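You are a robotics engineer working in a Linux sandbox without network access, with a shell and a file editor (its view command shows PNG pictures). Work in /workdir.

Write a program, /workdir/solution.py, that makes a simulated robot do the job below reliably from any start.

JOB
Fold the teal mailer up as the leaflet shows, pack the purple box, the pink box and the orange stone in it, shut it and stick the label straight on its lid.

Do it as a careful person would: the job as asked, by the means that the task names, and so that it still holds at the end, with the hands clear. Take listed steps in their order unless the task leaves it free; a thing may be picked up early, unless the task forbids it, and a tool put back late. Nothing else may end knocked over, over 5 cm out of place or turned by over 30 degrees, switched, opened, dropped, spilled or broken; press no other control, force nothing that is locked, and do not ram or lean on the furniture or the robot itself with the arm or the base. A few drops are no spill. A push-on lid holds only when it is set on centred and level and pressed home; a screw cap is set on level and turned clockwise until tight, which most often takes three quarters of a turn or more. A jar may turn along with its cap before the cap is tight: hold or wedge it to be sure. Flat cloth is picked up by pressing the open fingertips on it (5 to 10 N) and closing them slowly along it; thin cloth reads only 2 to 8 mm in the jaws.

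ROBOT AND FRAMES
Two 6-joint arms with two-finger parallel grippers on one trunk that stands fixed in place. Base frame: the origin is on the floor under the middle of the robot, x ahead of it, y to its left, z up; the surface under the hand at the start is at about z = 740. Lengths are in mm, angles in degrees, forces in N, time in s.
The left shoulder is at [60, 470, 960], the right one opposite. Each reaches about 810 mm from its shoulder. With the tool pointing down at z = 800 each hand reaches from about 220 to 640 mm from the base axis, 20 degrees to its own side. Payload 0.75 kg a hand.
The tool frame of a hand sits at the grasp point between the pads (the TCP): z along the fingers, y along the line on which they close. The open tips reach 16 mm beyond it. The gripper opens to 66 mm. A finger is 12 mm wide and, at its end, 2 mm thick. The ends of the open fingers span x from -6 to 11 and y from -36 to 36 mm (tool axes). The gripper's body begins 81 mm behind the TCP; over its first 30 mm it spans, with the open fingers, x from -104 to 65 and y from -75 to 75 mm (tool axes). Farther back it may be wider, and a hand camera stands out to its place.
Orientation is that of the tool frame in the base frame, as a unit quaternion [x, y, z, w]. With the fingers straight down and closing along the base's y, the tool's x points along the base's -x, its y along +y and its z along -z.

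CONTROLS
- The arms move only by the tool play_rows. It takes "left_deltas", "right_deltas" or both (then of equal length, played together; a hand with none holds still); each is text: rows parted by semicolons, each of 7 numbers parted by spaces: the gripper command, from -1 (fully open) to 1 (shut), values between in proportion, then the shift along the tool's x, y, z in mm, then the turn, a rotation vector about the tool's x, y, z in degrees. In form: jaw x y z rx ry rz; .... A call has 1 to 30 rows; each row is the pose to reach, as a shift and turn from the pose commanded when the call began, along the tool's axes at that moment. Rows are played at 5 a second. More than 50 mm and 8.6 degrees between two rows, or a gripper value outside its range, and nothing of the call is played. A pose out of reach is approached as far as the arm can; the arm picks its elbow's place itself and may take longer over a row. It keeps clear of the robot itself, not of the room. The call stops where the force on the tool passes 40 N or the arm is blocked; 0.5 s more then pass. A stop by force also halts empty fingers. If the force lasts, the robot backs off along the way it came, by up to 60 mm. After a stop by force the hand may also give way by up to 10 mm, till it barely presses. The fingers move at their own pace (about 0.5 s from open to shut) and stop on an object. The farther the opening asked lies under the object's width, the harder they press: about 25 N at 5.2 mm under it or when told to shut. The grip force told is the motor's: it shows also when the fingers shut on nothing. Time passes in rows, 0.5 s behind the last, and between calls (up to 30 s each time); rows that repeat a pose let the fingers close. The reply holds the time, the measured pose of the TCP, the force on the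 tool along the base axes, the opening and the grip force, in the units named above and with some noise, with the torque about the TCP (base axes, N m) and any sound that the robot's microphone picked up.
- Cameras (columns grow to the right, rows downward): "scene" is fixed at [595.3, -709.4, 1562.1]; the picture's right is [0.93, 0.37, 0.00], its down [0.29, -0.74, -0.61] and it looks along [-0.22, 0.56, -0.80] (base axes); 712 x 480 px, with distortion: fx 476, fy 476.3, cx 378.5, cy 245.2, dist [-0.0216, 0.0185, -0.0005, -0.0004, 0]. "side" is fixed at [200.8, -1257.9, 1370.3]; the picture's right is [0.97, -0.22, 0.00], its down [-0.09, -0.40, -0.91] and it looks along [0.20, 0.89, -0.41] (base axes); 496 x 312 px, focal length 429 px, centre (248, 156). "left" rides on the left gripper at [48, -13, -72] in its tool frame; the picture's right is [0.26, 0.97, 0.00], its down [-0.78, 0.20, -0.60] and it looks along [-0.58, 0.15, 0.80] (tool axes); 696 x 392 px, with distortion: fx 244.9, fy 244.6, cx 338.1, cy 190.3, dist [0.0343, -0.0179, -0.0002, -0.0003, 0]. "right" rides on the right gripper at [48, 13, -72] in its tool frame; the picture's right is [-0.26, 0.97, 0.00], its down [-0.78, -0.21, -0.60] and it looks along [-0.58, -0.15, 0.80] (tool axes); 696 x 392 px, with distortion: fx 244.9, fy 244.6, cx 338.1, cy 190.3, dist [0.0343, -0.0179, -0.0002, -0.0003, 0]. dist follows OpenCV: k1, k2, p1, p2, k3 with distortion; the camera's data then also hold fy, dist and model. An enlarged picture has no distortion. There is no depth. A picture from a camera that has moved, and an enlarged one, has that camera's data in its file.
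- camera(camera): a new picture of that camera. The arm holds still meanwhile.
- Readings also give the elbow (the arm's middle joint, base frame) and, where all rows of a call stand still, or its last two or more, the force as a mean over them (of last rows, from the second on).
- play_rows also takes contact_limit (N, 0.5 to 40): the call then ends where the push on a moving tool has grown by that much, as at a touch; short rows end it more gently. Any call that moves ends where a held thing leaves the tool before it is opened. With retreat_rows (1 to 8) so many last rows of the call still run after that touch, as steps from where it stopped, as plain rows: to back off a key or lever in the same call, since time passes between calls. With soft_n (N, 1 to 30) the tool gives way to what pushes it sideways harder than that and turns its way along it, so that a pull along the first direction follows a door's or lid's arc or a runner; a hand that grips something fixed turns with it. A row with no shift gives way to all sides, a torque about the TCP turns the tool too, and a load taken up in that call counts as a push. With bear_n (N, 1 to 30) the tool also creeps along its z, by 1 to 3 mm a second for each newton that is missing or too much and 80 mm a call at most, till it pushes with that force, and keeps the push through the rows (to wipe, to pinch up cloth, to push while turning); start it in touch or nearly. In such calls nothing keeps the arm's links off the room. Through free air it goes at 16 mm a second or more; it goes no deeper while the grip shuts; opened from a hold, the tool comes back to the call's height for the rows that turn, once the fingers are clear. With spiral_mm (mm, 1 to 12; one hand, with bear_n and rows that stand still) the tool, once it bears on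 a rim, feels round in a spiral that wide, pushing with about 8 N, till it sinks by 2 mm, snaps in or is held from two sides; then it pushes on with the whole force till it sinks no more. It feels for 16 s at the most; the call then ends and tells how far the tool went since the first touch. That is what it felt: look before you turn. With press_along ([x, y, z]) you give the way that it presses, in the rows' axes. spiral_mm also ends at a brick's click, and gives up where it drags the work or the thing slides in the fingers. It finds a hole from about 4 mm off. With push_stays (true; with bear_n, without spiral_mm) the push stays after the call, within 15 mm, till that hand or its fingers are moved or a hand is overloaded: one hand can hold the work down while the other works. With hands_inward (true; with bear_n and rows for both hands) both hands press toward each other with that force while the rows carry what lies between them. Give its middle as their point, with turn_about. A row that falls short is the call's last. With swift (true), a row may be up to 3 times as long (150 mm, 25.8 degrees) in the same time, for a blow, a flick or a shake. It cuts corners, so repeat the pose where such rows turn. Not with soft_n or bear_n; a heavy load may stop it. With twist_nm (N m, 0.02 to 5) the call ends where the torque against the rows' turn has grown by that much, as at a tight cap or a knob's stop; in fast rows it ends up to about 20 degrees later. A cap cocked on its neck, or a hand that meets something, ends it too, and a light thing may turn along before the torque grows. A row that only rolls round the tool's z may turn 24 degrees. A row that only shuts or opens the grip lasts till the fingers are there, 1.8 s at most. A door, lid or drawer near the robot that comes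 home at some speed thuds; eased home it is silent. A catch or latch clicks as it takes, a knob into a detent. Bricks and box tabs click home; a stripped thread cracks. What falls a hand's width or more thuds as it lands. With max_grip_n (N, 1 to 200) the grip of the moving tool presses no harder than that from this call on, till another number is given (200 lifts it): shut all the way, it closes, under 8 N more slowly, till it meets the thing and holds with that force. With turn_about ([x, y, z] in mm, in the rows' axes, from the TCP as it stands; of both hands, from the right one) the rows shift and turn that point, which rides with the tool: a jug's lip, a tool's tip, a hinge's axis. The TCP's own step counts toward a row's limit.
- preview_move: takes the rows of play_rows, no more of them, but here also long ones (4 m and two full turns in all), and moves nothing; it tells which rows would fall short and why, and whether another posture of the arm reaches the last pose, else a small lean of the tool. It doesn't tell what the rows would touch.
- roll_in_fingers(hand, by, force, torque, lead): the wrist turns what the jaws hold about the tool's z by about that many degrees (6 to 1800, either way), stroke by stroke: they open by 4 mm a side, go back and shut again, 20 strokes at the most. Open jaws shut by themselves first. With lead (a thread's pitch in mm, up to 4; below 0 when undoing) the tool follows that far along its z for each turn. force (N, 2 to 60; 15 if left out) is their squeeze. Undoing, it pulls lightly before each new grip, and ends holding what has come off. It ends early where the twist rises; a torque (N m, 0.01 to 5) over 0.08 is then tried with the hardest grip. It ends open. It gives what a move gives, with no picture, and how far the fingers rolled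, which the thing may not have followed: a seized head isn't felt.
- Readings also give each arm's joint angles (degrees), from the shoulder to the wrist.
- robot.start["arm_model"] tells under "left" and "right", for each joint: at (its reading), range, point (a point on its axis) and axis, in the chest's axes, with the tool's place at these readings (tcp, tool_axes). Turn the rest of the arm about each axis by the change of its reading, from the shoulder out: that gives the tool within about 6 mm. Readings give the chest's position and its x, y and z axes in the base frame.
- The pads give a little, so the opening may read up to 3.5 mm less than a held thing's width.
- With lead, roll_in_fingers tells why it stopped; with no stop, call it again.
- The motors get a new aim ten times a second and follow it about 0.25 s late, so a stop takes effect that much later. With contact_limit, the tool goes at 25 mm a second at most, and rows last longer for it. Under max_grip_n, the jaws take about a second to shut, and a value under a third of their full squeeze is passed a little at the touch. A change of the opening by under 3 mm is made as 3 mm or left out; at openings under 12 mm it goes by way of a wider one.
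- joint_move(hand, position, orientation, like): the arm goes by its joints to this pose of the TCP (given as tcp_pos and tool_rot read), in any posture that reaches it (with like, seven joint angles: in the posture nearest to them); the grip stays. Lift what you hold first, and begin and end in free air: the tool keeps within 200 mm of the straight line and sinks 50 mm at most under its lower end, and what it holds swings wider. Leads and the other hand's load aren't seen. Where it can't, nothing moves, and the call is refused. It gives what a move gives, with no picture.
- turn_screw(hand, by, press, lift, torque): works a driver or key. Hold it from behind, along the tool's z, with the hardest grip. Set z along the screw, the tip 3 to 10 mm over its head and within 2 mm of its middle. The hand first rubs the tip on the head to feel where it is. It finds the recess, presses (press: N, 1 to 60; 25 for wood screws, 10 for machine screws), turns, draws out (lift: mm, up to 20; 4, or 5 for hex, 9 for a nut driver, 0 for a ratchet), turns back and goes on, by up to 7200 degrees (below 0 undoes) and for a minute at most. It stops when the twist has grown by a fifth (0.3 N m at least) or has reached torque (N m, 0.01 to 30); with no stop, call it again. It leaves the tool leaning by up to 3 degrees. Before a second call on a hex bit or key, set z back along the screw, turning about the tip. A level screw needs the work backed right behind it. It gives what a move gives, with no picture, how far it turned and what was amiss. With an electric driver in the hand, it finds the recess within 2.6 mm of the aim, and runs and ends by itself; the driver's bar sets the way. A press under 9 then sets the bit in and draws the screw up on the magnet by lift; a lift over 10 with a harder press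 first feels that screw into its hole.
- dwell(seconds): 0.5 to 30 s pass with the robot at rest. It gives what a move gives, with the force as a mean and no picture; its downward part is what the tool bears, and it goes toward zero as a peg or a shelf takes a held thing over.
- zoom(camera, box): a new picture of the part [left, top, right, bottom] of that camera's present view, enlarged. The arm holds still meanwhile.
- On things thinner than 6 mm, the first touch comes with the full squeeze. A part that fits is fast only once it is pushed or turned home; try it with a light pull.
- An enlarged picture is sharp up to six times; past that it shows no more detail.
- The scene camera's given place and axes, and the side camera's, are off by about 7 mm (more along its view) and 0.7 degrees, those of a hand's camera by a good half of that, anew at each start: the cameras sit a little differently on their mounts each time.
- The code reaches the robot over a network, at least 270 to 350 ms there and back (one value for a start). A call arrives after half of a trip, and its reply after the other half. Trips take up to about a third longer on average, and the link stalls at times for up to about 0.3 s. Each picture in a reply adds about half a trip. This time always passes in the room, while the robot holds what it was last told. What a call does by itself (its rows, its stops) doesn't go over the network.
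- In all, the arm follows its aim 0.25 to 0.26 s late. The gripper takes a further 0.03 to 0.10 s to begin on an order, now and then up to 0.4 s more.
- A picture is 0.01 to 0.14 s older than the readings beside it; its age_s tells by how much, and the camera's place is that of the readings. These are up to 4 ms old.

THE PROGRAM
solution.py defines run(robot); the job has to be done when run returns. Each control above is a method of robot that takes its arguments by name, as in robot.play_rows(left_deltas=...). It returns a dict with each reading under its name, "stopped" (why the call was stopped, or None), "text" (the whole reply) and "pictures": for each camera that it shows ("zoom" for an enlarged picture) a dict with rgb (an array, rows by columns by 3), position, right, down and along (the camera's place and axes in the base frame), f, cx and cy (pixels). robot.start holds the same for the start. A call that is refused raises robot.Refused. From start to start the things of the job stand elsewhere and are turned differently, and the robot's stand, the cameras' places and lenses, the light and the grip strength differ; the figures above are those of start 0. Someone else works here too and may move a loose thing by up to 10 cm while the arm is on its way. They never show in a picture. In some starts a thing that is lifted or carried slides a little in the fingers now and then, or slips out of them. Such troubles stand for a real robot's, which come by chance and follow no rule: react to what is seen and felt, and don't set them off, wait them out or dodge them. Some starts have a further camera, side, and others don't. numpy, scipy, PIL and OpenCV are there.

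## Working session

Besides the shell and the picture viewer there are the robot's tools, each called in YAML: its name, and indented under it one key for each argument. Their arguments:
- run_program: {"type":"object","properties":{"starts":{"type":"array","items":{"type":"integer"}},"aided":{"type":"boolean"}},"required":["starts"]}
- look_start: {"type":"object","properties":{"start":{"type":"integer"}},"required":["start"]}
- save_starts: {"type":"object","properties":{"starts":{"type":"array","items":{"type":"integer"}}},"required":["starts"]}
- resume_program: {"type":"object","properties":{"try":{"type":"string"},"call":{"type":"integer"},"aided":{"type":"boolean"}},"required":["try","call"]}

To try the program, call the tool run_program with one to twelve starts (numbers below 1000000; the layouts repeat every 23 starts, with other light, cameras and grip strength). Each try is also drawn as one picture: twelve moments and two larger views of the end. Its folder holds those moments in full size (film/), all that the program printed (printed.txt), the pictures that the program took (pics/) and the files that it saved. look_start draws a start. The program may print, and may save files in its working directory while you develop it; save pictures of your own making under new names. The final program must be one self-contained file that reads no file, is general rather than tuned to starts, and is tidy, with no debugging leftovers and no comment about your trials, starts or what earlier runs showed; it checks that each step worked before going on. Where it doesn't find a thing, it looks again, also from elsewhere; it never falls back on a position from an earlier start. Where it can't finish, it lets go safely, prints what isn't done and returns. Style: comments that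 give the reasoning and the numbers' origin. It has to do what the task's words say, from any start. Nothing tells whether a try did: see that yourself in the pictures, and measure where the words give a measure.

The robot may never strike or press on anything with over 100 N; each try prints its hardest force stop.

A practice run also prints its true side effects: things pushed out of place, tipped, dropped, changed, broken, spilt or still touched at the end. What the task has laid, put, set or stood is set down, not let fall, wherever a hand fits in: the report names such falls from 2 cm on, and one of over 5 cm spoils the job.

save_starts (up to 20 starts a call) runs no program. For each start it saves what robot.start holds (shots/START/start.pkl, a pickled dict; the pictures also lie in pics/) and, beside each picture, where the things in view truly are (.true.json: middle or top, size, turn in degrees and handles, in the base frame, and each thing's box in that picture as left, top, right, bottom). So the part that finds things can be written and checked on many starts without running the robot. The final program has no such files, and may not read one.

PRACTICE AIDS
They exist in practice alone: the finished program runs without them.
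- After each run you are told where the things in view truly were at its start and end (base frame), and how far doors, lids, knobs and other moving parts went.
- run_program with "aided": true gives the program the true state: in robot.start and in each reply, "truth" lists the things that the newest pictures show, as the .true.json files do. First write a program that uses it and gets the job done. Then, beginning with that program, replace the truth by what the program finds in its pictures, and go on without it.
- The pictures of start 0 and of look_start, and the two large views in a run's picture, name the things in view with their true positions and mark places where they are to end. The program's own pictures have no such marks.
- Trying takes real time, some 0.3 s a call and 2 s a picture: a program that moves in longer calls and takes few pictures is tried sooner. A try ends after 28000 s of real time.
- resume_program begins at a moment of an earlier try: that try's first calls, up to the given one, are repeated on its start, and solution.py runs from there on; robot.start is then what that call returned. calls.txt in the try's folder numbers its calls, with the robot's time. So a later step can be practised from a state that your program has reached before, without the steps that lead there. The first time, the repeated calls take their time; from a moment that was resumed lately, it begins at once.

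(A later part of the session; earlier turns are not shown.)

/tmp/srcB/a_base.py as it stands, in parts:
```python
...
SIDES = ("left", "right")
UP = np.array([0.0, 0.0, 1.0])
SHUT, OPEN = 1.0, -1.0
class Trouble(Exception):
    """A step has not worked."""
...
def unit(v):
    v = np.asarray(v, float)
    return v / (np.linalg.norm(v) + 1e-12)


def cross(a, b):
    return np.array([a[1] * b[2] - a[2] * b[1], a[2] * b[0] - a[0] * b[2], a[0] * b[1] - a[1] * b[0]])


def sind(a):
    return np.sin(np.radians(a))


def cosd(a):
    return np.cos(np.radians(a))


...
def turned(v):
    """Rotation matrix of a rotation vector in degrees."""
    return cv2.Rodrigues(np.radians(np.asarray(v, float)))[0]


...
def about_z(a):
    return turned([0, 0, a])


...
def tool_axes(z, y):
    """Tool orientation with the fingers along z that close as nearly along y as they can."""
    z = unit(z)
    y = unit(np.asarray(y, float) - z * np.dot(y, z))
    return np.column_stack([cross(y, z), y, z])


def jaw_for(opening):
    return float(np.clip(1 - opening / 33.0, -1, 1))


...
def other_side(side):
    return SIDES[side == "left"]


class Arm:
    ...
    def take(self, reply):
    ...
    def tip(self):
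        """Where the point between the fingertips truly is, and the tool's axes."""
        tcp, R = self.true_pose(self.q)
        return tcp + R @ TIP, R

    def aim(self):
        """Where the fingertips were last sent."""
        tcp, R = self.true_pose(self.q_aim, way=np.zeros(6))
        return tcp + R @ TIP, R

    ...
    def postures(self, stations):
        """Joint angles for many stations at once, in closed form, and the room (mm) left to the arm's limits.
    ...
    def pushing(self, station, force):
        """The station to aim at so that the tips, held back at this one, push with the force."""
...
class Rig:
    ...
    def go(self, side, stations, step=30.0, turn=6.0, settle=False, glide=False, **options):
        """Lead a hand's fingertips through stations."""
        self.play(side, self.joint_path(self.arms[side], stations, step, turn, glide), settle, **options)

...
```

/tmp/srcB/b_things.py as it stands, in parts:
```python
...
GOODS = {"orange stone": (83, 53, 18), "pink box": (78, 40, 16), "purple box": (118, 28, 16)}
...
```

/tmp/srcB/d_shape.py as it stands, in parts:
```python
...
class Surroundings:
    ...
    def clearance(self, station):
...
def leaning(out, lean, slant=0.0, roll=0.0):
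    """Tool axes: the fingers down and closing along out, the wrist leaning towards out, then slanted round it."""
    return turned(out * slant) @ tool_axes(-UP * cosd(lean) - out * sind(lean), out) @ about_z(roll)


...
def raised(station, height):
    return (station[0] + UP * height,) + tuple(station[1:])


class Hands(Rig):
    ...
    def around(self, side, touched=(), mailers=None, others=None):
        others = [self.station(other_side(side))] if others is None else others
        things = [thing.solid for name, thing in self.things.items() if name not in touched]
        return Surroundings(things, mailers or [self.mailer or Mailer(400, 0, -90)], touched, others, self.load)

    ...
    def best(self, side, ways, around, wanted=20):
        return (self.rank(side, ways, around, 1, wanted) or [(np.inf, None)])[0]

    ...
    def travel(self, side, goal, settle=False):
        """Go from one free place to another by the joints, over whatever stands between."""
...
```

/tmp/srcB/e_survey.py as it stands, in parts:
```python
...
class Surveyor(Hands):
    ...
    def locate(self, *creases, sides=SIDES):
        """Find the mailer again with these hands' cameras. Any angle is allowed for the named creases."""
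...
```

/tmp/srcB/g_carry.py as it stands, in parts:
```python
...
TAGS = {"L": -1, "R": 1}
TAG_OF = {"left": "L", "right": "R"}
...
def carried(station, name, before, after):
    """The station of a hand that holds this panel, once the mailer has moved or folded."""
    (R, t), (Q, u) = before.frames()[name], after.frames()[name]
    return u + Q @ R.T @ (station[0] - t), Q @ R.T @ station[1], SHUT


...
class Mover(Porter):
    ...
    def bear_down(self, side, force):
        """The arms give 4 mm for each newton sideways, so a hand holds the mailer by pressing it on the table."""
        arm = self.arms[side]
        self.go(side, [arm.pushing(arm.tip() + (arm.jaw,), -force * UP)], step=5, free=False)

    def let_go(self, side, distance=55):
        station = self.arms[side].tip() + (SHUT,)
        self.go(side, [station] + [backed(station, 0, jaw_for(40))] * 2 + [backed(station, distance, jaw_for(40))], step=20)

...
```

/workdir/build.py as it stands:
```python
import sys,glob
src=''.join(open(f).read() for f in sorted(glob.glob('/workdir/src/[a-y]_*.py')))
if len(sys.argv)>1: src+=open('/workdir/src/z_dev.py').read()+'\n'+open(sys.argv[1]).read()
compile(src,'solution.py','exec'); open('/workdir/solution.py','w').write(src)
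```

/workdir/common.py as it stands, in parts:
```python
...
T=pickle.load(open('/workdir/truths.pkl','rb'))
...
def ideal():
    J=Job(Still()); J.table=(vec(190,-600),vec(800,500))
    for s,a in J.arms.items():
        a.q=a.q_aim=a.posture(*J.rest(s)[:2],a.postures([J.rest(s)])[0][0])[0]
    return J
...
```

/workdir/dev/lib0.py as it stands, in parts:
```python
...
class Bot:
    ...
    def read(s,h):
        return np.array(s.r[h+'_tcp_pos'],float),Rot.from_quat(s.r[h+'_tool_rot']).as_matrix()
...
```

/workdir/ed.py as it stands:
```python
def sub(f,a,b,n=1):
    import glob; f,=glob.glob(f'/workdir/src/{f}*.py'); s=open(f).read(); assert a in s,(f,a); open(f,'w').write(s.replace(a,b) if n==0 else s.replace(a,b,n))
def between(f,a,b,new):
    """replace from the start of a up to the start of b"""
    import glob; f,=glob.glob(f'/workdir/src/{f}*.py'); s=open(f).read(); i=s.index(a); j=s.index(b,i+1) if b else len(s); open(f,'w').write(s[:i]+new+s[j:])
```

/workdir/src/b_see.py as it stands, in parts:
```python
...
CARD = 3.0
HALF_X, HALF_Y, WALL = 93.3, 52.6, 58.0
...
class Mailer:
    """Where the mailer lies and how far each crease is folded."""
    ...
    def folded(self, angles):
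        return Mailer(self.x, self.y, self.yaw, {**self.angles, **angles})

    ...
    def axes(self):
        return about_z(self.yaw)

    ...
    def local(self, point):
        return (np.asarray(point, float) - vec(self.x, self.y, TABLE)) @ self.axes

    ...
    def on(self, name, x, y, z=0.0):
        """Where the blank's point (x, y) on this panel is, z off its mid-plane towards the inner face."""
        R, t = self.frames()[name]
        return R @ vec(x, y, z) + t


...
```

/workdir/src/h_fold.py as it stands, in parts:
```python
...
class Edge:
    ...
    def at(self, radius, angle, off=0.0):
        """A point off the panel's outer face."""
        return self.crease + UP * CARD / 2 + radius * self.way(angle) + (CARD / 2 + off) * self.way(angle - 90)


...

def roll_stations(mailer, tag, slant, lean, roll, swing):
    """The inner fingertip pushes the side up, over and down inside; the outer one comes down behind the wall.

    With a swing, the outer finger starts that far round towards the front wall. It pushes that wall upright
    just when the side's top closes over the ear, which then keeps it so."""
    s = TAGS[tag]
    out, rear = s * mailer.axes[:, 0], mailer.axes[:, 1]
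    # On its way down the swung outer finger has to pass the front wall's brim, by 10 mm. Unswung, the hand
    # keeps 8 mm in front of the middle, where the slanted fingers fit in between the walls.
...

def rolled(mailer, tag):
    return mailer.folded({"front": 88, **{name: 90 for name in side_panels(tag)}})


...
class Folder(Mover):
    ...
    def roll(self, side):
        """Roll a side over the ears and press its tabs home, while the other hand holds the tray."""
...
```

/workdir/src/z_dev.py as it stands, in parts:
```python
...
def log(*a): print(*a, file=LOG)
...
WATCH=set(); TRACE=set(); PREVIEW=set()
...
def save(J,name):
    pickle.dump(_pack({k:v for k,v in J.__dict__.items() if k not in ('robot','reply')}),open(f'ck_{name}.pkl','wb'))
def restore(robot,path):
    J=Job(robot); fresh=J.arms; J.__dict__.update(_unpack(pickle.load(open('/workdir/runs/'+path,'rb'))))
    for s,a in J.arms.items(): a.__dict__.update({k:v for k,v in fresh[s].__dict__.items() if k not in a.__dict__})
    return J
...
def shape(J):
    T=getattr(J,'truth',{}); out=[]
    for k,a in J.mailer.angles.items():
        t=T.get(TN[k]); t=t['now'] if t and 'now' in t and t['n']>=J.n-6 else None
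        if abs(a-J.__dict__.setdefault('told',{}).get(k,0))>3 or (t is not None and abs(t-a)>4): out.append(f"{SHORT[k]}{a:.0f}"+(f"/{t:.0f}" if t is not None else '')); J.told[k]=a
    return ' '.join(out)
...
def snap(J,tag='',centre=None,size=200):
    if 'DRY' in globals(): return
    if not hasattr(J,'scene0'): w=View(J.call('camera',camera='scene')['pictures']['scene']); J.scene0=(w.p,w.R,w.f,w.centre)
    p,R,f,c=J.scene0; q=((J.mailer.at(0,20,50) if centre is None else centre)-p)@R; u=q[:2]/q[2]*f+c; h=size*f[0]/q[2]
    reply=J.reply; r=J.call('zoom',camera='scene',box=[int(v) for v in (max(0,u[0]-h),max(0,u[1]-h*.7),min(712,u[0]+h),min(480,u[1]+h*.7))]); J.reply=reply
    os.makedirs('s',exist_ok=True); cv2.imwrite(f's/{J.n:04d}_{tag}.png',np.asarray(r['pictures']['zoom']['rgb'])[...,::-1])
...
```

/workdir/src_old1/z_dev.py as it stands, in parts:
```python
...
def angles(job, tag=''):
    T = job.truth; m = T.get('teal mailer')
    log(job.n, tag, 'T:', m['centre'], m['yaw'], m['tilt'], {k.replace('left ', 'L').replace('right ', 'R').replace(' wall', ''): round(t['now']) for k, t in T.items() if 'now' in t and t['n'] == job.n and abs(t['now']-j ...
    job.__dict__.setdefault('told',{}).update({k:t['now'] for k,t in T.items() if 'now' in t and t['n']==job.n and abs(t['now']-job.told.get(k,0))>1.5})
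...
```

```bash
cd /workdir; cat > /tmp/e.py <<'EOF'
from ed import *
between('h_','''        self.go(side, [arm.tip() + (SHUT,)], free=False, max_grip_n=200)
        self.bear_down(side, 15)''','''    def roll(self, side):''','''        self.go(side, [arm.tip() + (SHUT,)], free=False, max_grip_n=200)
        self.bear_down(side, 9)
        self.let_go(helper)
        self.mailer = self.mailer.folded({"back": 90})
        self.trim_back(side)

    def trim_back(self, side):
        """Bring the held back wall to just short of upright. Any farther, and the sides catch on it and on the lid's wings."""
        arm = self.arms[side]
        for _ in range(4):
            self.locate("back", sides=[other_side(side)])
            if abs(self.mailer.angles["back"] - 87.5) < 2:
                return
            goal = self.mailer.folded({"back": 87.5})
            self.go(side, [carried(arm.aim(), "back", self.mailer, goal)] * 2, turn=2, free=False)
            self.mailer = goal
        raise Trouble("the back wall does not stay upright")

''')
EOF
PYTHONPATH=. python3 /tmp/e.py; grep -n "def between" -A8 ed.py; grep -n "def roll(" src/h_fold.py
cat > x.py <<'EOF'
def run(robot):
    global JOB
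    J=JOB=restore(robot,'103_start0/ck_r.pkl')
    for s,a in J.arms.items(): a.take(robot.start)
    WATCH.add('roll'); TRACE.add('trim_back')
    try:
        J.bear_down(J.holder,9)
        J.trim_back(J.holder); save(J,'t'); log('TRIMMED',J.n)
        J.roll(other_side(J.holder))
    except Trouble as e: log('TROUBLE',e); snap(J,'trouble')
EOF
python3 build.py x.py
```

```text
3:def between(f,a,b,new):
4-    """replace from the start of a up to the start of b"""
5-    import glob; f,=glob.glob(f'/workdir/src/{f}*.py'); s=open(f).read(); i=s.index(a); j=s.index(b,i+1) if b else len(s); open(f,'w').write(s[:i]+new+s[j:])
412:    def roll(self, side):
```

resume_program:
  try: "103_start0"
  call: 274
  aided: true

```text
start 0: the program ran to its end; ended at 784 s after 21 calls; force stops 0; side effects: parcel left back ear is still touched; parcel right side is still touched; parcel right inner is still touched; picture: runs/104_start0/film.png
truly, at the start (base frame, mm): teal mailer middle [381.0, 49.0, 741.0], turned -98.0 degrees; purple box middle [580.0, 199.0, 748.0], turned 20.0 degrees; teal mailer inside top [385.0, 48.0, 743.0], turned -98.0 degrees; pink box middle [355.0, -234.0, 748.0], turned 34.0 degrees; orange stone middle [581.0, -182.0, 749.0], turned 150.0 degrees; label middle [453.0, -355.0, 815.0], turned -90.0 degrees; teal mailer front wall middle [301.0, 59.0, 741.0], turned to -0.0 degrees (shut 90.0, open 0.0); teal mailer left front ear middle [316.0, 171.0, 741.0], turned to -0.0 degrees (shut 90.0, open 0.0); teal mailer left outer wall middle [397.0, 170.0, 741.0], turned to -0.0 degrees (shut 90.0, open 0.0); teal mailer back wall middle [462.0, 38.0, 741.0], turned to -0.0 degrees (shut 90.0, open 0.0); teal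 mailer right front ear middle [287.0, -53.0, 741.0], turned to -0.0 degrees (shut 90.0, open 0.0); teal mailer right outer wall middle [365.0, -73.0, 741.0], turned to -0.0 degrees (shut 90.0, open 0.0); teal mailer left wall top middle [401.0, 202.0, 741.0], turned to 0.0 degrees (shut 90.0, open 0.0); teal mailer left back ear middle [475.0, 150.0, 741.0], turned to 0.0 degrees (shut 90.0, open 0.0); teal mailer right inner wall middle [357.0, -136.0, 741.0], turned to 0.0 degrees (shut 90.0, open 0.0); teal mailer right wall top middle [361.0, -105.0, 741.0], turned to 0.0 degrees (shut 90.0, open 0.0)
truly, at the end (base frame, mm): teal mailer middle [363.0, 102.0, 741.0], turned -89.0 degrees; purple box middle [639.0, 289.0, 748.0], turned 0.0 degrees; teal mailer inside top [367.0, 102.0, 743.0], turned -89.0 degrees; pink box middle [320.0, -335.0, 748.0], turned 90.0 degrees; orange stone middle [581.0, -182.0, 749.0], turned 150.0 degrees; label middle [453.0, -355.0, 815.0], turned -90.0 degrees; teal mailer right inner wall middle [364.0, 22.0, 777.0], turned to 114.2 degrees (shut 90.0, open 0.0); teal mailer left back ear middle [393.0, 191.0, 770.0], turned to 91.0 degrees (shut 90.0, open 0.0); teal mailer right outer wall middle [364.0, 8.0, 771.0], turned to 89.6 degrees (shut 90.0, open 0.0); teal mailer right wall top middle [364.0, 11.0, 802.0], turned to 47.4 degrees (shut 90.0, open 0.0); teal mailer right back ear middle [395.0, 12.0, 770.0], turned to 89.5 degrees (shut 90.0, open 0.0); teal mailer left outer wall middle [361.0, 219.0, 758.0], turned to 34.3 degrees (shut 90.0, open 0.0); teal mailer right front ear middle [322.0, 11.0, 776.0], turned to 89.3 degrees (shut 90.0, open 0.0); teal mailer left wall top middle [361.0, 246.0, 776.0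], turned to 1.1 degrees (shut 90.0, open 0.0); teal mailer left front ear middle [319.0, 192.0, 776.0], turned to 88.0 degrees (shut 90.0, open 0.0); teal mailer left lid wing middle [420.0, 205.0, 851.0], turned to 1.2 degrees (shut 90.0, open 0.0)
truly, parts that move: teal mailer front wall turns from 90 (shut) to 0 (open) degrees: -0 at the start, -0 to 132.5 on the way, 67.7 at the end; teal mailer left front ear turns from 90 (shut) to 0 (open) degrees: -0 at the start, -0 to 168.9 on the way, 88 at the end; teal mailer left outer wall turns from 90 (shut) to 0 (open) degrees: -0 at the start, -3.6 to 77.5 on the way, 34.3 at the end; teal mailer back wall turns from 90 (shut) to 0 (open) degrees: -0 at the start, -0.2 to 92.6 on the way, 88.2 at the end; teal mailer right front ear turns from 90 (shut) to 0 (open) degrees: -0 at the start, -0 to 164 on the way, 89.3 at the end; teal mailer right outer wall turns from 90 (shut) to 0 (open) degrees: -0 at the start, -1.6 to 90.4 on the way, 89.6 at the end; teal mailer left wall top turns from 90 (shut) to 0 (open) degrees: 0 at the start, -0.1 to 7.4 on the way, 1.1 at the end; teal mailer left back ear turns from 90 (shut) to 0 (open) degrees: 0 at the start, 0 to 166.8 on the way, 91 at the end
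```

```bash
cd /workdir; ./L 4 450
```

```text
/workdir/runs/104_start0
    277 loc (374,97,-87) d2 e(1.3,-4.3,-0.7) 241:0.93 
    278 trim_back8 l A [-90.2  31.3  27.2] B [-88.4  31.2  27.2] lag [4.4 5.4 9.7] F [1. 1. 4.] o 1.8 25.0
    280 loc (374,97,-87) d0 e(2.3,-4.1,-0.6) 229:0.89 ba88/88
TRIMMED 280
    282 roll8 r A [219.6 -50.5  40.7] B [209.6 -34.3  47.5] lag [-0.4 -1.  -0. ] F [-1.  0.  2.] o 20.1 0.1
         tray[-4. -2.]0.6 ba88 feL88 beL88 oL35 oR35
    287 roll9 r A [92.4 -3.6 26.5] B [66.5 -3.5 28.8] lag [-3.7  4.1  9. ] F [ 6. -4.  8.] o 26.1 12.6
         tray[-12.  -8.]-3.4 feL88 beL93 oL34 feR89 beR89 oR89 tR49 iR104
    289 roll11 r A [96.4 -6.7 26.9] B [73.2 -6.8 29.2] lag [-9.8  5.2 17.8] F [-6.  3.  5.] o 23.4 23.5
         tray[ -6. -11.]-3.4 feL88 beL91 oL34 feR89 beR89 oR89 tR44 iR111
    291 roll11 r A [97.2 -6.9 26.9] B [73.8 -7.1 30.6] lag [-9.6  4.9 18.6] F [-7.  3.  6.] o 23.7 24.2
         tray[ -5. -12.]-2.4 feL88 beL91 oL34 feR89 beR89 oR89 tR43 iR112
    293 roll11 r A [97.9 -6.6 26.2] B [77.5 -5.7 25.3] lag [-5.8  6.3 15.5] F [ 7. -3. 14.] o 20.4 23.0
         tray[ -6. -11.]-2.4 feL88 beL91 oL34 feR89 beR90 oR90 tR47 iR114
TROUBLE the right side has not closed over the ears
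```

View /workdir/m.png

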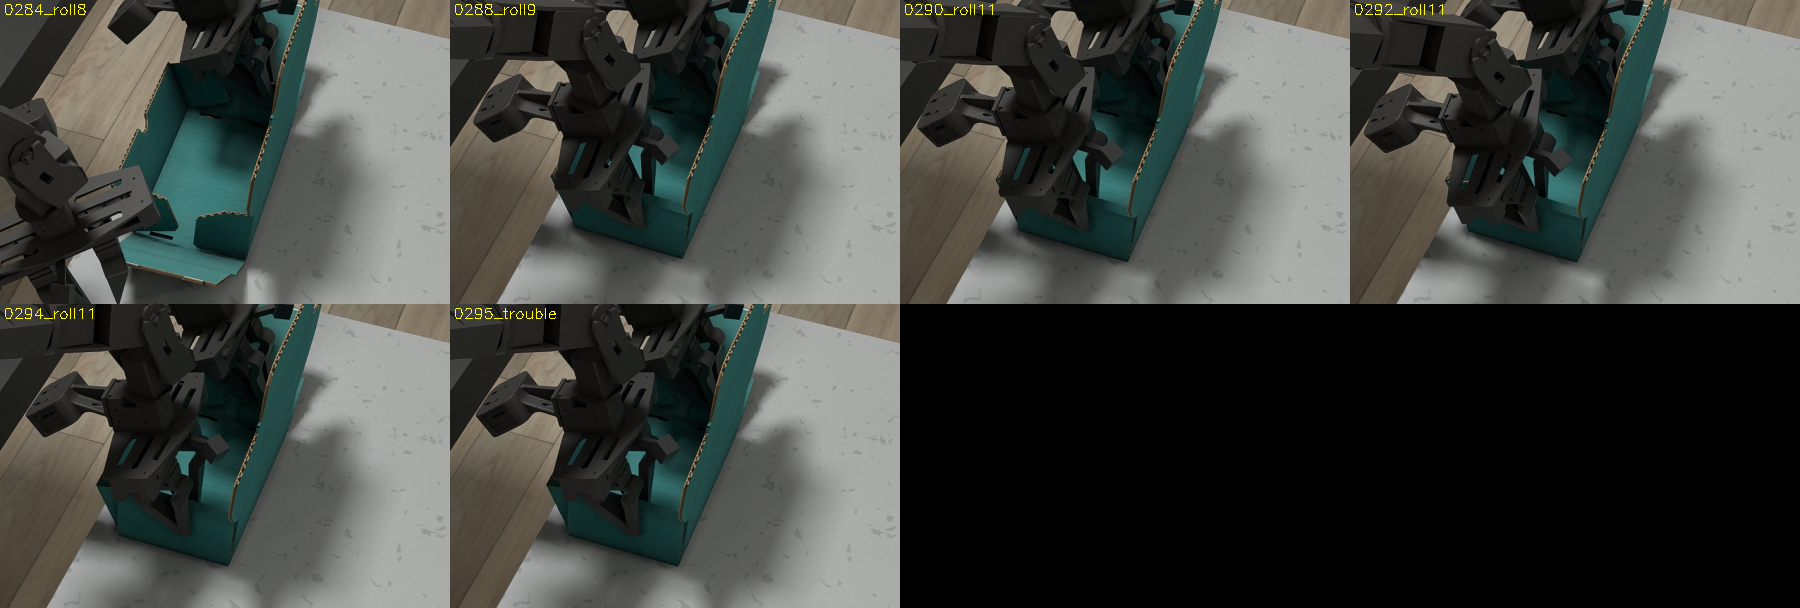

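```bash
cd /workdir; sed -n 20,93p src/a_base.py | grep -v '^$'; sed -n 1,249p src/d_shape.py | grep -v '^$'
```

```text
# ---------------------------------------------------------------- geometry
def vec(*v):
    return np.array(v, float)
def unit(v):
    v = np.asarray(v, float)
    return v / (np.linalg.norm(v) + 1e-12)
def cross(a, b):
    return np.array([a[1] * b[2] - a[2] * b[1], a[2] * b[0] - a[0] * b[2], a[0] * b[1] - a[1] * b[0]])
def sind(a):
    return np.sin(np.radians(a))
def cosd(a):
    return np.cos(np.radians(a))
def wrap(a, period=360.0):
    return (a + period / 2) % period - period / 2
def turned(v):
    """Rotation matrix of a rotation vector in degrees."""
    return cv2.Rodrigues(np.radians(np.asarray(v, float)))[0]
def turn_of(R):
    """Rotation vector, in degrees, of a rotation matrix."""
    return Rotation.from_matrix(R).as_rotvec(degrees=True)
def about_z(a):
    return turned([0, 0, a])
def nearest_rotation(M):
    u, _, v = np.linalg.svd(M)
    return u @ v
def tool_axes(z, y):
    """Tool orientation with the fingers along z that close as nearly along y as they can."""
    z = unit(z)
    y = unit(np.asarray(y, float) - z * np.dot(y, z))
    return np.column_stack([cross(y, z), y, z])
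def jaw_for(opening):
    return float(np.clip(1 - opening / 33.0, -1, 1))
# ---------------------------------------------------------------- arms
TIP = vec(2.3, 0, 16)            # the middle of the fingertips' ends in the tool frame
JOINTS = [0, 1, 3, 4, 5, 6]      # of the seven angles that are read, the third is a dummy
# What lies between the motors' readings and the true hand, and how large it may be (one sigma):
# joint zeros, play taken up by the load, play taken up by the last motion, the arm's foot
# (shift, turn), and the camera's seat on the hand (shift, turn).
ZERO, LOAD_PLAY, MOVE_PLAY, FOOT, SEAT = slice(0, 6), slice(6, 12), slice(12, 18), slice(18, 24), slice(24, 30)
ERROR_SIGMA = vec(1.5, 1.5, 1.5, 2.5, 3, 3, 0.01, 0.01, 0.01, 0.4, 0.4, 0.4, 0.3, 0.1, 0.1, 0.2, 0.2, 0.2,
                  10, 10, 10, 0.3, 0.3, 0.5, 4, 4, 4, 0.4, 0.4, 0.4)
# How hard each joint pushes per radian that it is held off its command (N m), from the force readings.
STIFFNESS = vec(60, 270, 260, 20, 70, 20)
# A joint comes to rest this many degrees off its command: SAG for each N m of the arm's weight on it, and
# ---------------------------------------------------------------- keeping the hands clear
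class Solid:
    """A convex body, given as rings of four corners each."""
    def __init__(self, rings):
        rings = np.array(rings, float)
        self.planes = np.unique(ConvexHull(rings.reshape(-1, 3)).equations.round(4), axis=0)
        edges = [(r[k], r[k - 1]) for r in rings for k in range(4)] + [(a[k], b[k]) for a, b in zip(rings, rings[1:]) for k in range(4)]
        self.points = np.unique(np.vstack([np.linspace(a, b, int(np.linalg.norm(b - a) / 22) + 2) for a, b in edges]).round(2), axis=0)
    def distance(self, points):
        return (points @ self.planes[:, :3].T + self.planes[:, 3]).max(1)
def block(middle, axes, size):
    return Solid([[middle + axes @ (vec(a, b, c) * size / 2) for a, b in ((-1, -1), (1, -1), (1, 1), (-1, 1))] for c in (-1, 1)])
class Thing:
    """A block that stands level: its middle, the heading of its first side, and its size."""
    def __init__(self, middle, yaw, size):
        self.middle, self.yaw, self.size = np.array(middle, float), yaw, np.array(size, float)
        self.axes = about_z(yaw)
        self.solid = block(self.middle, self.axes, self.size)
    def gap(self, points):
        """How near the points come, seen from above."""
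        return (np.abs((points - self.middle) @ self.axes) - self.size / 2)[:, :2].max(1).min()
def hand_part(*sections):
    """From rectangular sections: depth behind the fingertips, x from, x to, y from, y to."""
    return Solid([[(x0, y0, -d), (x1, y0, -d), (x1, y1, -d), (x0, y1, -d)] for d, x0, x1, y0, y1 in sections])
# Measured on pictures of the gripper; the origin is the point between the fingertips' ends.
FINGER = hand_part((0, -4.8, 4.9, 0, 2.2), (30, -16, 14, 0, 14), (65, -28, 28, 0, 25), (90, -28, 28, 0, 25))
PALM = (hand_part((88, -32, 28, -75, 75), (125, -32, 28, -75, 75)),       # rail
        hand_part((125, -37, 33, -35, 35), (245, -37, 33, -35, 35)),      # motor and wrist
        hand_part((86, 28, 64, -26, 26), (122, 28, 64, -26, 26)),         # the camera in use
        hand_part((100, -114, -32, -26, 26), (165, -114, -32, -26, 26)))  # the stalk opposite
PALM_POINTS = np.vstack([part.points for part in PALM])
def hand_points(station):
    """Points on the palm and on the fingers of a hand at this station."""
    tip, R, jaw = station
    finger = FINGER.points + (0, 16.5 * (1 - jaw), 0)
    return PALM_POINTS @ R.T + tip, np.vstack([finger, finger * (1, -1, 1)]) @ R.T + tip
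def hand_distance(station, points, fingers=True):
    """How near the points come to the hand, or to its palm alone."""
    tip, R, jaw = station
    local = (points - tip) @ R
    local = local[(np.abs(local - (-25, 0, -120)) < (140, 125, 175)).all(1)]
    if not len(local):
        return 50.0
    parts = [part.distance(local).min() for part in PALM]
    if fingers:
        parts.append(FINGER.distance(np.c_[local[:, 0], np.abs(local[:, 1]) - 16.5 * (1 - jaw), local[:, 2]]).min())
    return min(parts)
def hands_apart(a, b):
    """The gap between two hands at these stations, less 4 mm as their shapes are only sampled."""
    return min(hand_distance(a, np.vstack(hand_points(b))), hand_distance(b, np.vstack(hand_points(a)))) - 4
def plate_distance(points):
    """The plate that carries the arms ends at x = 175 and is 833 high."""
    return np.maximum(points[:, 0] - 175, points[:, 2] - 833).min()
# The robot refuses poses in which one of these balls (x, y, z from the fingertips, radius) would meet a plate
# 10 mm shorter and 4 mm lower. Fitted to the answers of preview_move, to within 6 mm.
BALLS = np.array([(0, s * y, z, r) for y, z, r in ((34, -17, 25), (35, -63, 44), (54, -105, 41)) for s in (1, -1)]
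                 + [(50, 0, -120, 39), (-102, 15, -130, 26), (-102, -15, -130, 26)], float)
def plate_room(tip, R):
    beyond = (BALLS[:, :3] @ R.T + tip)[:, ::2] - (165, 829)
    return (np.linalg.norm(np.maximum(beyond, 0), axis=1) - BALLS[:, 3]).min()
class Surroundings:
    """What a hand has to keep clear of: the table, the robot's own plate, things, card that stands up, the other hand."""
    def __init__(self, things, mailers, touched=(), others=(), load=None):
        self.things, self.others, self.load = things, others, load
        card = np.unique(np.vstack([card_points(m, [name for name in PANELS if name not in touched or name == "floor"]) for m in mailers]).round(1), axis=0)
        self.points = np.vstack([card[card[:, 2] > TABLE + 8]] + [thing.points for thing in things])
    def clearance(self, station):
        palm, fingers = hand_points(station)
        hand = np.vstack([palm, fingers])
        gaps = [palm[:, 2].min() - TABLE - CARD, plate_distance(hand), plate_room(*station[:2]), hand_distance(station, self.points)]
        gaps += [thing.distance(hand).min() for thing in self.things]
        gaps += [hands_apart(station, other) for other in self.others]
        if self.load:
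            tip, R = station[:2]
            gaps += [self.load.distance((self.points - tip) @ R).min(), plate_distance(self.load.points @ R.T + tip)]
            gaps += [thing.distance(self.load.points @ R.T + tip).min() for thing in self.things]
        return min(gaps)
def some(stations, count=5):
    """The station of approach, and a few of the rest from the first to the last."""
    return stations[:1] + [stations[k] for k in np.unique(np.linspace(1, len(stations) - 1, count).round().astype(int)) if len(stations) > 1]
def cheapest(plans):
    """Of plans that begin with their cost."""
    return min(plans, key=lambda plan: plan[0], default=(np.inf, None, None, None))
def leaning(out, lean, slant=0.0, roll=0.0):
    """Tool axes: the fingers down and closing along out, the wrist leaning towards out, then slanted round it."""
    return turned(out * slant) @ tool_axes(-UP * cosd(lean) - out * sind(lean), out) @ about_z(roll)
def low_corner(R, width=2.2):
    """How far a fingertip's lowest corner lies under its middle."""
    return 5 * abs(R[2, 0]) + width * abs(R[2, 1])
def backed(station, distance, jaw=None):
    """The station drawn back along the fingers."""
    return station[0] - distance * station[1][:, 2], station[1], station[2] if jaw is None else jaw
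def raised(station, height):
    return (station[0] + UP * height,) + tuple(station[1:])
class Hands(Rig):
    """The robot, choosing among ways to hold its hands and finding paths between them.
    A station is the place of the fingertips, the tool's axes and the jaw. A way is a cost and a list of stations."""
    def __init__(self, robot):
        super().__init__(robot)
        self.mailer = None
        self.things = {}         # what else stands on the table, by name
    def station(self, side):
        return self.arms[side].aim() + (self.arms[side].jaw,)
    def around(self, side, touched=(), mailers=None, others=None):
        others = [self.station(other_side(side))] if others is None else others
        things = [thing.solid for name, thing in self.things.items() if name not in touched]
        return Surroundings(things, mailers or [self.mailer or Mailer(400, 0, -90)], touched, others, self.load)
    def rank(self, side, ways, around, count=1, wanted=20):
        """The cheapest ways, once tight reach and a clearance of less than wanted (mm) are charged for."""
        arm, reached, found = self.arms[side], [], []
        for cost, stations in ways:
            q, room = arm.postures(stations)
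            # Between stations that are near each other the hand goes straight, so no joint may swing round.
            near = np.linalg.norm(np.diff([s[0] for s in stations], axis=0), axis=1) < 90
            if room.min() > 0 and np.abs(np.diff(q, axis=0))[near].max(initial=0) < 100:
                cost += 50 * sum(np.abs(q - stop).max(1).min() < 8 for stop in arm.stops)
                reached.append((cost + max(0, 30 - room.min()) ** 2 / 30 + np.abs(q[:, 5]).max() / 60, len(reached), stations, q))
        for cost, _, stations, q in sorted(reached):
            if len(found) >= count and cost >= found[count - 1][0]:
                break
            gap = wanted
            for station, angles in zip(some(stations), some(list(q))):
                if gap > 3:
                    # The robot shuns its plate by its own readings, which are a little off.
                    tcp, R = arm.chain(angles)[:2]
                    gap = min(gap, around.clearance(station), plate_room(tcp + R @ TIP, R) - 3)
            if gap > 3:
                found = sorted(found + [(cost + (wanted - gap) ** 2 / 6, stations)], key=lambda f: f[0])
        return found[:count]
    def best(self, side, ways, around, wanted=20):
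        return (self.rank(side, ways, around, 1, wanted) or [(np.inf, None)])[0]
    def choose(self, side, ways, around, purpose):
        stations = self.best(side, ways, around)[1]
        if stations is None:
            raise Trouble(f"the {side} hand has no room to {purpose}")
        return stations
    def either(self, ways, touched, mailer=None, wanted=20):
        """The cost, the hand and the stations of the cheapest way that either hand has alone."""
        ways = list(ways)
        plans = {side: self.best(side, ways, self.around(side, touched, [mailer or self.mailer], []), wanted) for side in SIDES}
        return cheapest((cost, side, stations) for side, (cost, stations) in plans.items())
    def pair(self, side, ways, touched, helps, held, mailers):
        """The cost, the hand and its stations, and the other hand's, which stays at the end of its way to help.
        Loose goods are left out of account, as they can be put aside."""
        works = self.rank(side, ways, self.around(side, [*touched, *GOODS], mailers[:1], []), 20)
        holds = self.rank(other_side(side), helps, self.around(other_side(side), [*held, *GOODS], mailers, []), 300) if works else []
        found = (np.inf, side, None, None)
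        for (cost, work), (more, hold) in itertools.product(works, holds):
            gap = 20
            for a, b in itertools.product(some(work)[::-1], hold[::-1]) if cost + more < found[0] else ():
                gap = min(gap, hands_apart(a, b))
                if gap <= 3:
                    break
            else:
                found = cheapest([found, (cost + more + (20 - gap) ** 2 / 6, side, work, hold)])
        return found
    def travel(self, side, goal, settle=False):
        """Go from one free place to another by the joints, over whatever stands between."""
        arm, around, start = self.arms[side], self.around(side), self.station(side)
        enough = min(25, around.clearance(start) - 2, around.clearance(goal) - 2)
        paths = []
        for height in (0, 40, 80, 130, 190, 250):
            ends = []
            for tip, R, jaw in (start, goal):
                above = [(tip + UP * height + unit((arm.points[1] - tip) * (1, 1, 0)) * back, R, jaw) for back in range(0, height + 1, 20)]
                ends.append(above[np.argmax(np.minimum(arm.postures(above)[1], 3))])
            q = arm.postures([start] + ends + [goal])[0]
            rows = []
            for a, b, jaw in zip(q, q[1:], (start[2], goal[2], goal[2])):
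                count = int(np.ceil(np.abs((b - a) / (3, 3, 4, 7, 6, 7)).max() + 1e-6))
                rows += [(a + (b - a) * f, jaw) for f in np.arange(1, count + 1) / count]
            poses = [arm.true_pose(q, way=np.zeros(6)) + (jaw,) for q, jaw in rows[::2]]
            paths.append((min(around.clearance((tcp + R @ TIP, R, jaw)) for tcp, R, jaw in poses), rows))
            if paths[-1][0] >= enough:
                break
        rows = max(paths, key=lambda path: path[0])[1]
        rows[-1] = (arm.posture(*goal[:2], rows[-1][0])[0], goal[2])
        self.play(side, rows, settle)
    def rest(self, side):
        """The hand's station beside the work, high and out of the way."""
        return vec(300, 400 * self.arms[side].sign, 1000), tool_axes(-UP, vec(0, 1, 0)), OPEN
    def park(self, side):
        if np.linalg.norm(self.station(side)[0] - self.rest(side)[0]) > 5:
            self.travel(side, self.rest(side))
    def approach(self, side, stations):
        """Bring a hand to the first of its stations, after sending the other aside if that one is near any."""
        other = self.station(other_side(side))
        if min(np.linalg.norm(other[0] - s[0]) for s in stations) < 330:
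            self.park(other_side(side))
        self.travel(side, stations[0])
```

```bash
cd /workdir; cp src/h_fold.py /tmp/h_swing.py; cat > /tmp/e.py <<'EOF'
from ed import *
between('h_','def roll_stations(','def rolled(','''def straddle_ways(mailer, tag):
    """Ways to hold both ears of a side down, with a fingertip on the sloping end of each. On its way there
    the front finger drags its ear along, till the front wall is upright."""
    s = TAGS[tag]

    def slope(shape, wall, x):
        return shape.on(f"{wall} ear {tag}", s * x, (108 - 0.59 * (x - 114)) * (1 if wall == "back" else -1))

    for lean, reach, roll in itertools.product((12, 20, 28, 4), (126, 123, 129), (0, 180)):
        arc = [slope(mailer.folded({"front": a}), "front", 131) for a in np.linspace(mailer.angles["front"], 88, 5)]
        span = slope(mailer, "back", reach) - arc[-1]
        down = turned(mailer.axes[:, 1] * s * lean) @ -UP
        R = tool_axes(np.cross(span, np.cross(down, span)), span) @ about_z(roll)
        stations = [(spot + span / 2, R, jaw_for(np.linalg.norm(span) - 4.4)) for spot in arc]
        yield abs(lean - 12) / 3 + abs(reach - 126) / 2, [raised(stations[0], 45)] + stations


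def roll_stations(mailer, tag, slant, lean, roll):
    """The inner fingertip pushes the side up, over and down inside; the outer one comes down behind the wall.

    The hand keeps 8 mm in front of the middle, where the slanted fingers fit in between the walls."""
    s = TAGS[tag]
    out = s * mailer.axes[:, 0]

    def inner_tip(total, lean, depth=0):
        """The inner pad's end and the tool's axes, with the side's end folded over by total."""
        R = leaning(out, lean, s * slant)
        top = min(0.72 * total, 88)
        normal = out * cosd(total) + UP * sind(total)
        x, z = HALF_X - 7 * sind(top) - 43 * sind(total), 59.5 + 7 * cosd(top) + 43 * cosd(total)
        reach = (4.85 + 0.35 * depth) * abs(R[:, 0] @ normal) + (2.2 + 0.39 * depth) * max(0, R[:, 1] @ normal)
        return mailer.at(s * x, -8, z) + normal * (CARD / 2 + reach), R

    def station(pad, R, opening):
        return pad + R[:, 1] * opening / 2, R @ about_z(roll), jaw_for(opening)

    def to_side(pad, R, spare):
        return station(pad, R, min(66, (95 + spare - s * mailer.local(pad)[0]) / (R[:, 1] @ out)))

    # At first the side's edge rides on the finger's back, 14 mm from its end.
    pad, R = inner_tip(0, lean, 14)
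    pad = pad - out * 14 * sind(lean)
    stations = [station(pad + 122 * (out * cosd(a) + UP * (sind(a) - 1)), R, 20) for a in np.linspace(mailer.angles["outer " + tag] - 6, 90, 6)]
    stations += [station(*inner_tip(total, lean), opening) for total, opening in ((20, 45), (40, 66), (60, 66), (80, 66), (94, 66))]
    for total, spare in ((115, 8), (130, 1), (140, 0), (152, 0), (162, 0)):
        stations.append(to_side(*inner_tip(total, np.interp(total, [130, 162], [lean, 4])), spare))
    # Rocking the shut jaws lifts the tabs over the floor and brings them over their slots.
    stations += [(mailer.at(s * 90, -8, z), leaning(out, lean, s * slant, roll), SHUT) for lean, z in ((4, 20), (8, 20), (-4, 20), (-4, 10))]
    return [raised(stations[0], 50)] + stations


def roll_ways(mailer, tag):
    for slant, lean, roll in itertools.product((16, 10, 24), (12, 4, 20), (0, 180)):
        yield abs(slant - 16) / 4 + abs(lean - 12) / 4, roll_stations(mailer, tag, slant, lean, roll)


''')
sub('h_','''    def roll(self, side):''','''    def plan_straddle(self, mailer, side, others):
        tag = TAG_OF[side]
        return self.best(side, straddle_ways(mailer, tag), self.around(side, ["front ear " + tag, "back ear " + tag, *GOODS], [mailer], others), 12)

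    def straddle(self, side):
        """Take the back wall over from the other hand, and hold the front wall upright as well."""
        arm = self.arms[side]
        stations = self.plan_straddle(self.mailer, side, [self.station(other_side(side))])[1]
        if stations is None:
            raise Trouble(f"the {side} hand has no room to hold the ears")
        above, *arc = stations
        self.travel(side, above)
        self.go(side, [raised(arc[0], 6)], settle=True)
        self.go(side, [arc[0], arm.pushing(arc[0], -6 * UP)], step=3, free=False)
        rear = self.mailer.axes[:, 1]
        self.go(side, [arm.pushing(s, -7 * UP + f * rear) for s, f in zip(arc[1:], (1, 2, 3, 3))], step=3, free=False)
        self.go(side, [arm.pushing(arc[-1], -14 * UP + rear)], step=3, free=False)
        self.let_go(other_side(side))
        self.mailer = self.mailer.folded({"front": 87})
        self.locate("back", "front", sides=[other_side(side)])
        if min(self.mailer.angles["back"], self.mailer.angles["front"]) < 82:
            raise Trouble("the walls do not stay upright")

    def roll(self, side):''')
EOF
PYTHONPATH=. python3 /tmp/e.py; grep -n "def on" -A4 src/b_see.py; grep -n "def card_points" -A8 src/*.py
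cat > /tmp/t.py <<'EOF'
exec(open('common.py').read())
J=ideal() if False else None
EOF
grep -n "def ideal" -A14 common.py
```

```text
52:    def on_plane(self, pixels, z):
53-        rays = self.rays(pixels)
54-        return self.p + rays * ((z - self.p[2]) / np.minimum(rays[:, 2:], -1e-3))
55-
56-
--
168:    def on(self, name, x, y, z=0.0):
169-        """Where the blank's point (x, y) on this panel is, z off its mid-plane towards the inner face."""
170-        R, t = self.frames()[name]
171-        return R @ vec(x, y, z) + t
172-
src/b_see.py:194:def card_points(mailer, names=PANELS):
src/b_see.py-195-    frames = mailer.frames()
src/b_see.py-196-    return np.vstack([SURFACES[name] @ frames[name][0].T + frames[name][1] for name in names])
src/b_see.py-197-
src/b_see.py-198-
src/b_see.py-199-def card_along(frames, eye, points):
src/b_see.py-200-    """How far along the ray from the eye through each point (1 = the point) the first panel lies."""
src/b_see.py-201-    first = np.full(len(points), np.inf)
src/b_see.py-202-    for name, (R, t) in frames.items():
17:def ideal():
18-    J=Job(Still()); J.table=(vec(190,-600),vec(800,500))
19-    for s,a in J.arms.items():
20-        a.q=a.q_aim=a.posture(*J.rest(s)[:2],a.postures([J.rest(s)])[0][0])[0]
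21-    return J
22-def fmt(v): return f"{'--' if np.isinf(v) else int(v):>4}"
23-ROOMS=pickle.load(open('/workdir/rooms2.pkl','rb'))
24-def layout(L):
25-    J=ideal(); t=T[L]; m=t['teal mailer']; J.mailer=Mailer(*m['centre'][:2],m['yaw']); mid,near,far=ROOMS[L]; J.table=(vec(*near),vec(800,far))
26-    J.things={n:Thing(t[n]['centre'],t[n]['yaw']+90*('stone' in n),s) for n,s in GOODS.items()}
27-    l=J.things['label']=Thing((*t['label']['centre'][:2],FEED-3),t['label']['yaw'],(*LABEL,8)); J.things['feeder']=feeder_of(l)
28-    foot=vec(mid[0]-88,mid[1],TABLE); lf=Thing((*mid,872),-90,(426,200,265))
29-    lf.solid=Solid([[foot+lf.axes@vec(*c,z) for c in oblong(213,y,188)] for y,z in ((-12,0),(122,268))]); J.things['leaflet']=lf
30-    return J
31-def plan_view(J,extra=(),k=0.6):
```

```bash
cd /workdir; cat > /tmp/t.py <<'EOF'
exec(open('common.py').read())
J=ideal(); 
for pos in ((380,90,-90),(380,30,-90),(405,60,-90),(355,60,-90)):
  m=Mailer(*pos).folded({'front':68,'back':87.5,**{f'{w} ear {t}':88 for w in ('front','back') for t in 'LR'},'outer L':35,'outer R':35})
  for side in SIDES:
    tag=TAG_OF[side]; ar=J.around(side,['front ear '+tag,'back ear '+tag],[m],[])
    print(pos,side,J.plan_straddle(m,side,[])[0])
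    if pos[1]==90:
      for c,st in straddle_ways(m,tag):
        q,room=J.arms[side].postures(st)
        if c<9: print('  ',round(c,1),m.local(st[-1][0]).round(),(m.axes.T@st[-1][1][:,2]).round(2),round(33*(1-st[-1][2])),'room',room.min().round(),'clear',[round(ar.clearance(s)) for s in (st[0],st[1],st[-1])])
EOF
python3 /tmp/t.py
```

```text
(380, 90, -90) left inf
   0.0 [-91.   3.  50.] [ 0.2  0.1 -1. ] 28 room 73.0 clear [11, 8, -6]
   0.0 [-91.   3.  50.] [ 0.2  0.1 -1. ] 28 room 72.0 clear [11, 8, -6]
   1.5 [-91.   4.  51.] [ 0.2  0.1 -1. ] 31 room 65.0 clear [12, 10, -3]
   1.5 [-91.   4.  51.] [ 0.2  0.1 -1. ] 31 room 64.0 clear [12, 10, -2]
   1.5 [-91.   1.  49.] [ 0.2  0.1 -1. ] 25 room 82.0 clear [8, 5, -9]
   1.5 [-91.   1.  49.] [ 0.2  0.1 -1. ] 25 room 80.0 clear [8, 5, -8]
   2.7 [-91.   3.  50.] [ 0.3  0.1 -0.9] 28 room 57.0 clear [13, 8, -3]
   2.7 [-91.   3.  50.] [ 0.3  0.1 -0.9] 28 room 56.0 clear [17, 8, -3]
   4.2 [-91.   4.  51.] [ 0.3  0.1 -0.9] 31 room 49.0 clear [15, 11, 0]
   4.2 [-91.   4.  51.] [ 0.3  0.1 -0.9] 31 room 48.0 clear [16, 11, 0]
   4.2 [-91.   1.  49.] [ 0.3  0.1 -0.9] 25 room 66.0 clear [15, 4, -6]
   4.2 [-91.   1.  49.] [ 0.3  0.1 -0.9] 25 room 65.0 clear [15, 4, -6]
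   5.3 [-91.   3.  50.] [ 0.5  0.1 -0.9] 28 room 52.0 clear [24, 7, -3]
   5.3 [-91.   3.  50.] [ 0.5  0.1 -0.9] 28 room 52.0 clear [25, 7, -3]
   6.8 [-91.   4.  51.] [ 0.5  0.1 -0.9] 31 room 45.0 clear [22, 11, -1]
   6.8 [-91.   4.  51.] [ 0.5  0.1 -0.9] 31 room 45.0 clear [26, 11, -1]
   6.8 [-91.   1.  49.] [ 0.5  0.  -0.9] 25 room 61.0 clear [22, 4, -6]
   6.8 [-91.   1.  49.] [ 0.5  0.  -0.9] 25 room 60.0 clear [23, 4, -6]
   2.7 [-91.   3.  50.] [ 0.1  0.1 -1. ] 28 room 95.0 clear [11, 8, -8]
   2.7 [-91.   3.  50.] [ 0.1  0.1 -1. ] 28 room 94.0 clear [11, 8, -8]
   4.2 [-91.   4.  51.] [ 0.1  0.1 -1. ] 31 room 89.0 clear [12, 10, -6]
   4.2 [-91.   4.  51.] [ 0.1  0.1 -1. ] 31 room 87.0 clear [12, 10, -6]
   4.2 [-91.   1.  49.] [ 0.1  0.1 -1. ] 25 room 103.0 clear [7, 5, -11]
   4.2 [-91.   1.  49.] [ 0.1  0.1 -1. ] 25 room 102.0 clear [7, 5, -11]
(380, 90, -90) right inf
   0.0 [91.  3. 50.] [-0.2  0.1 -1. ] 28 room 69.0 clear [11, 8, -6]
   0.0 [91.  3. 50.] [-0.2  0.1 -1. ] 28 room 67.0 clear [11, 8, -6]
   1.5 [91.  4. 51.] [-0.2  0.1 -1. ] 31 room 71.0 clear [12, 10, -2]
   1.5 [91.  4. 51.] [-0.2  0.1 -1. ] 31 room 69.0 clear [12, 10, -3]
   1.5 [91.  1. 49.] [-0.2  0.1 -1. ] 25 room 66.0 clear [8, 5, -8]
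   1.5 [91.  1. 49.] [-0.2  0.1 -1. ] 25 room 64.0 clear [8, 5, -9]
   2.7 [91.  3. 50.] [-0.3  0.1 -0.9] 28 room 79.0 clear [17, 8, -3]
   2.7 [91.  3. 50.] [-0.3  0.1 -0.9] 28 room 77.0 clear [13, 8, -3]
   4.2 [91.  4. 51.] [-0.3  0.1 -0.9] 31 room 81.0 clear [16, 11, 0]
   4.2 [91.  4. 51.] [-0.3  0.1 -0.9] 31 room 79.0 clear [15, 11, 0]
   4.2 [91.  1. 49.] [-0.3  0.1 -0.9] 25 room 76.0 clear [15, 4, -6]
   4.2 [91.  1. 49.] [-0.3  0.1 -0.9] 25 room 75.0 clear [15, 4, -6]
   5.3 [91.  3. 50.] [-0.5  0.1 -0.9] 28 room 61.0 clear [25, 7, -3]
   5.3 [91.  3. 50.] [-0.5  0.1 -0.9] 28 room 63.0 clear [24, 7, -3]
   6.8 [91.  4. 51.] [-0.5  0.1 -0.9] 31 room 54.0 clear [26, 11, -1]
   6.8 [91.  4. 51.] [-0.5  0.1 -0.9] 31 room 56.0 clear [22, 11, -1]
   6.8 [91.  1. 49.] [-0.5  0.  -0.9] 25 room 69.0 clear [23, 4, -6]
   6.8 [91.  1. 49.] [-0.5  0.  -0.9] 25 room 71.0 clear [22, 4, -6]
   2.7 [91.  3. 50.] [-0.1  0.1 -1. ] 28 room 56.0 clear [11, 8, -8]
   2.7 [91.  3. 50.] [-0.1  0.1 -1. ] 28 room 53.0 clear [11, 8, -8]
   4.2 [91.  4. 51.] [-0.1  0.1 -1. ] 31 room 58.0 clear [12, 10, -6]
   4.2 [91.  4. 51.] [-0.1  0.1 -1. ] 31 room 55.0 clear [12, 10, -6]
   4.2 [91.  1. 49.] [-0.1  0.1 -1. ] 25 room 52.0 clear [7, 5, -11]
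   4.2 [91.  1. 49.] [-0.1  0.1 -1. ] 25 room 48.0 clear [7, 5, -11]
(380, 30, -90) left inf
(380, 30, -90) right inf
(405, 60, -90) left inf
(405, 60, -90) right inf
(355, 60, -90) left inf
(355, 60, -90) right inf
```

```bash
cd /workdir; cat > /tmp/t.py <<'EOF'
exec(open('common.py').read())
J=ideal(); 
m=Mailer(380,90,-90).folded({'front':68,'back':87.5,**{f'{w} ear {t}':88 for w in ('front','back') for t in 'LR'},'outer L':35,'outer R':35})
side='right'; tag='R'; s=1; ar=J.around(side,['front ear '+tag,'back ear '+tag],[m],[])
def slope(shape, wall, x): return shape.on(f"{wall} ear {tag}", s * x, (108 - 0.59 * (x - 114)) * (1 if wall == "back" else -1))
for xf,xb in ((131,126),(133,123),(133,120),(135,123),(135,120),(133,117),(135,117)):
  out=[]
  for lean in (0,12,20,28,36,44):
        arc = [slope(m.folded({"front": a}), "front", xf) for a in np.linspace(68, 88, 5)]
        span = slope(m, "back", xb) - arc[-1]
        down = turned(m.axes[:, 1] * s * lean) @ -UP
        R = tool_axes(np.cross(span, np.cross(down, span)), span)
        st = [(spot + span / 2, R, jaw_for(np.linalg.norm(span) - 4.4)) for spot in arc]
        out.append(f"{lean}:{ar.clearance(st[0]):.0f},{ar.clearance(st[-1]):.0f},r{J.arms[side].postures(st)[1].min():.0f}")
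  print(xf,xb,'slant',round(np.degrees(np.arcsin(unit(span)[2]))),'w',round(np.linalg.norm(span)),*out)
EOF
python3 /tmp/t.py
```

```text
131 126 slant 5 w 32 0:8,-8,r45 12:8,-6,r69 20:8,-3,r79 28:7,-3,r61 36:8,-2,r45 44:10,2,r47
133 123 slant 10 w 34 0:12,-3,r52 12:13,-0,r73 20:13,1,r74 28:14,1,r46 36:14,2,r31 44:15,5,r37
133 120 slant 12 w 37 0:14,-2,r53 12:14,-0,r72 20:15,4,r69 28:16,3,r41 36:16,4,r26 44:17,7,r34
135 123 slant 13 w 32 0:16,-0,r51 12:16,1,r69 20:16,4,r66 28:17,3,r37 36:17,4,r23 44:17,7,r33
135 120 slant 14 w 35 0:16,2,r47 12:16,2,r65 20:18,6,r61 28:19,5,r32 36:19,6,r18 44:16,8,r30
133 117 slant 13 w 40 0:14,-1,r50 12:14,-1,r68 20:16,6,r65 28:18,5,r36 36:18,6,r22 44:17,8,r32
135 117 slant 15 w 39 0:16,2,r44 12:17,2,r61 20:18,7,r58 28:21,7,r28 36:20,7,r15 44:16,7,r29
```

```bash
cd /workdir; cat > /tmp/e.py <<'EOF'
from ed import *
sub('h_','itertools.product((12, 20, 28, 4), (126, 123, 129), (0, 180))','itertools.product((20, 14, 28), (119, 116), (0, 180))')
sub('h_','"front", 131)','"front", 134)')
sub('h_','abs(lean - 12) / 3 + abs(reach - 126) / 2','abs(lean - 20) / 3 + abs(reach - 119) / 2')
sub('h_','[mailer], others), 12)','[mailer], others), 8)')
EOF
PYTHONPATH=. python3 /tmp/e.py
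cat > x.py <<'EOF'
def run(robot):
    global JOB
    J=JOB=restore(robot,'104_start0/ck_t.pkl')
    for s,a in J.arms.items(): a.take(robot.start)
    WATCH.update(['roll','straddle'])
    try:
        J.straddle(other_side(J.holder)); save(J,'s'); log('STRADDLED',J.n)
        J.roll(J.holder)
    except Trouble as e: log('TROUBLE',e); snap(J,'trouble')
EOF
python3 build.py x.py; sed -n 1,12p runs/104_start0/calls.txt | cut -c1-100; grep -c . runs/104_start0/calls.txt; grep -n "^ *2[78][0-9]" runs/104_start0/calls.txt | cut -c1-80
```

```text
1 1.0 s joint_move
2 2.0 s joint_move
3 5.5 s play_rows
4 12.4 s play_rows
5 14.0 s play_rows
6 14.4 s camera
7 18.6 s play_rows
8 18.9 s camera
9 22.2 s play_rows
10 22.6 s camera
11 25.3 s play_rows
12 25.6 s camera
295
270:270 737.6 s play_rows
271:271 739.4 s play_rows
272:272 741.7 s play_rows
273:273 744.8 s play_rows
274:274 745.2 s camera
275:275 746.4 s play_rows
276:276 747.9 s play_rows
277:277 748.3 s camera
278:278 750.1 s play_rows
279:279 751.6 s play_rows
280:280 752.0 s camera
281:281 755.8 s play_rows
282:282 757.5 s play_rows
283:283 757.8 s camera
284:284 758.4 s zoom
285:285 765.5 s play_rows
286:286 772.3 s play_rows
287:287 774.9 s play_rows
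288:288 775.2 s zoom
289:289 777.5 s play_rows
```

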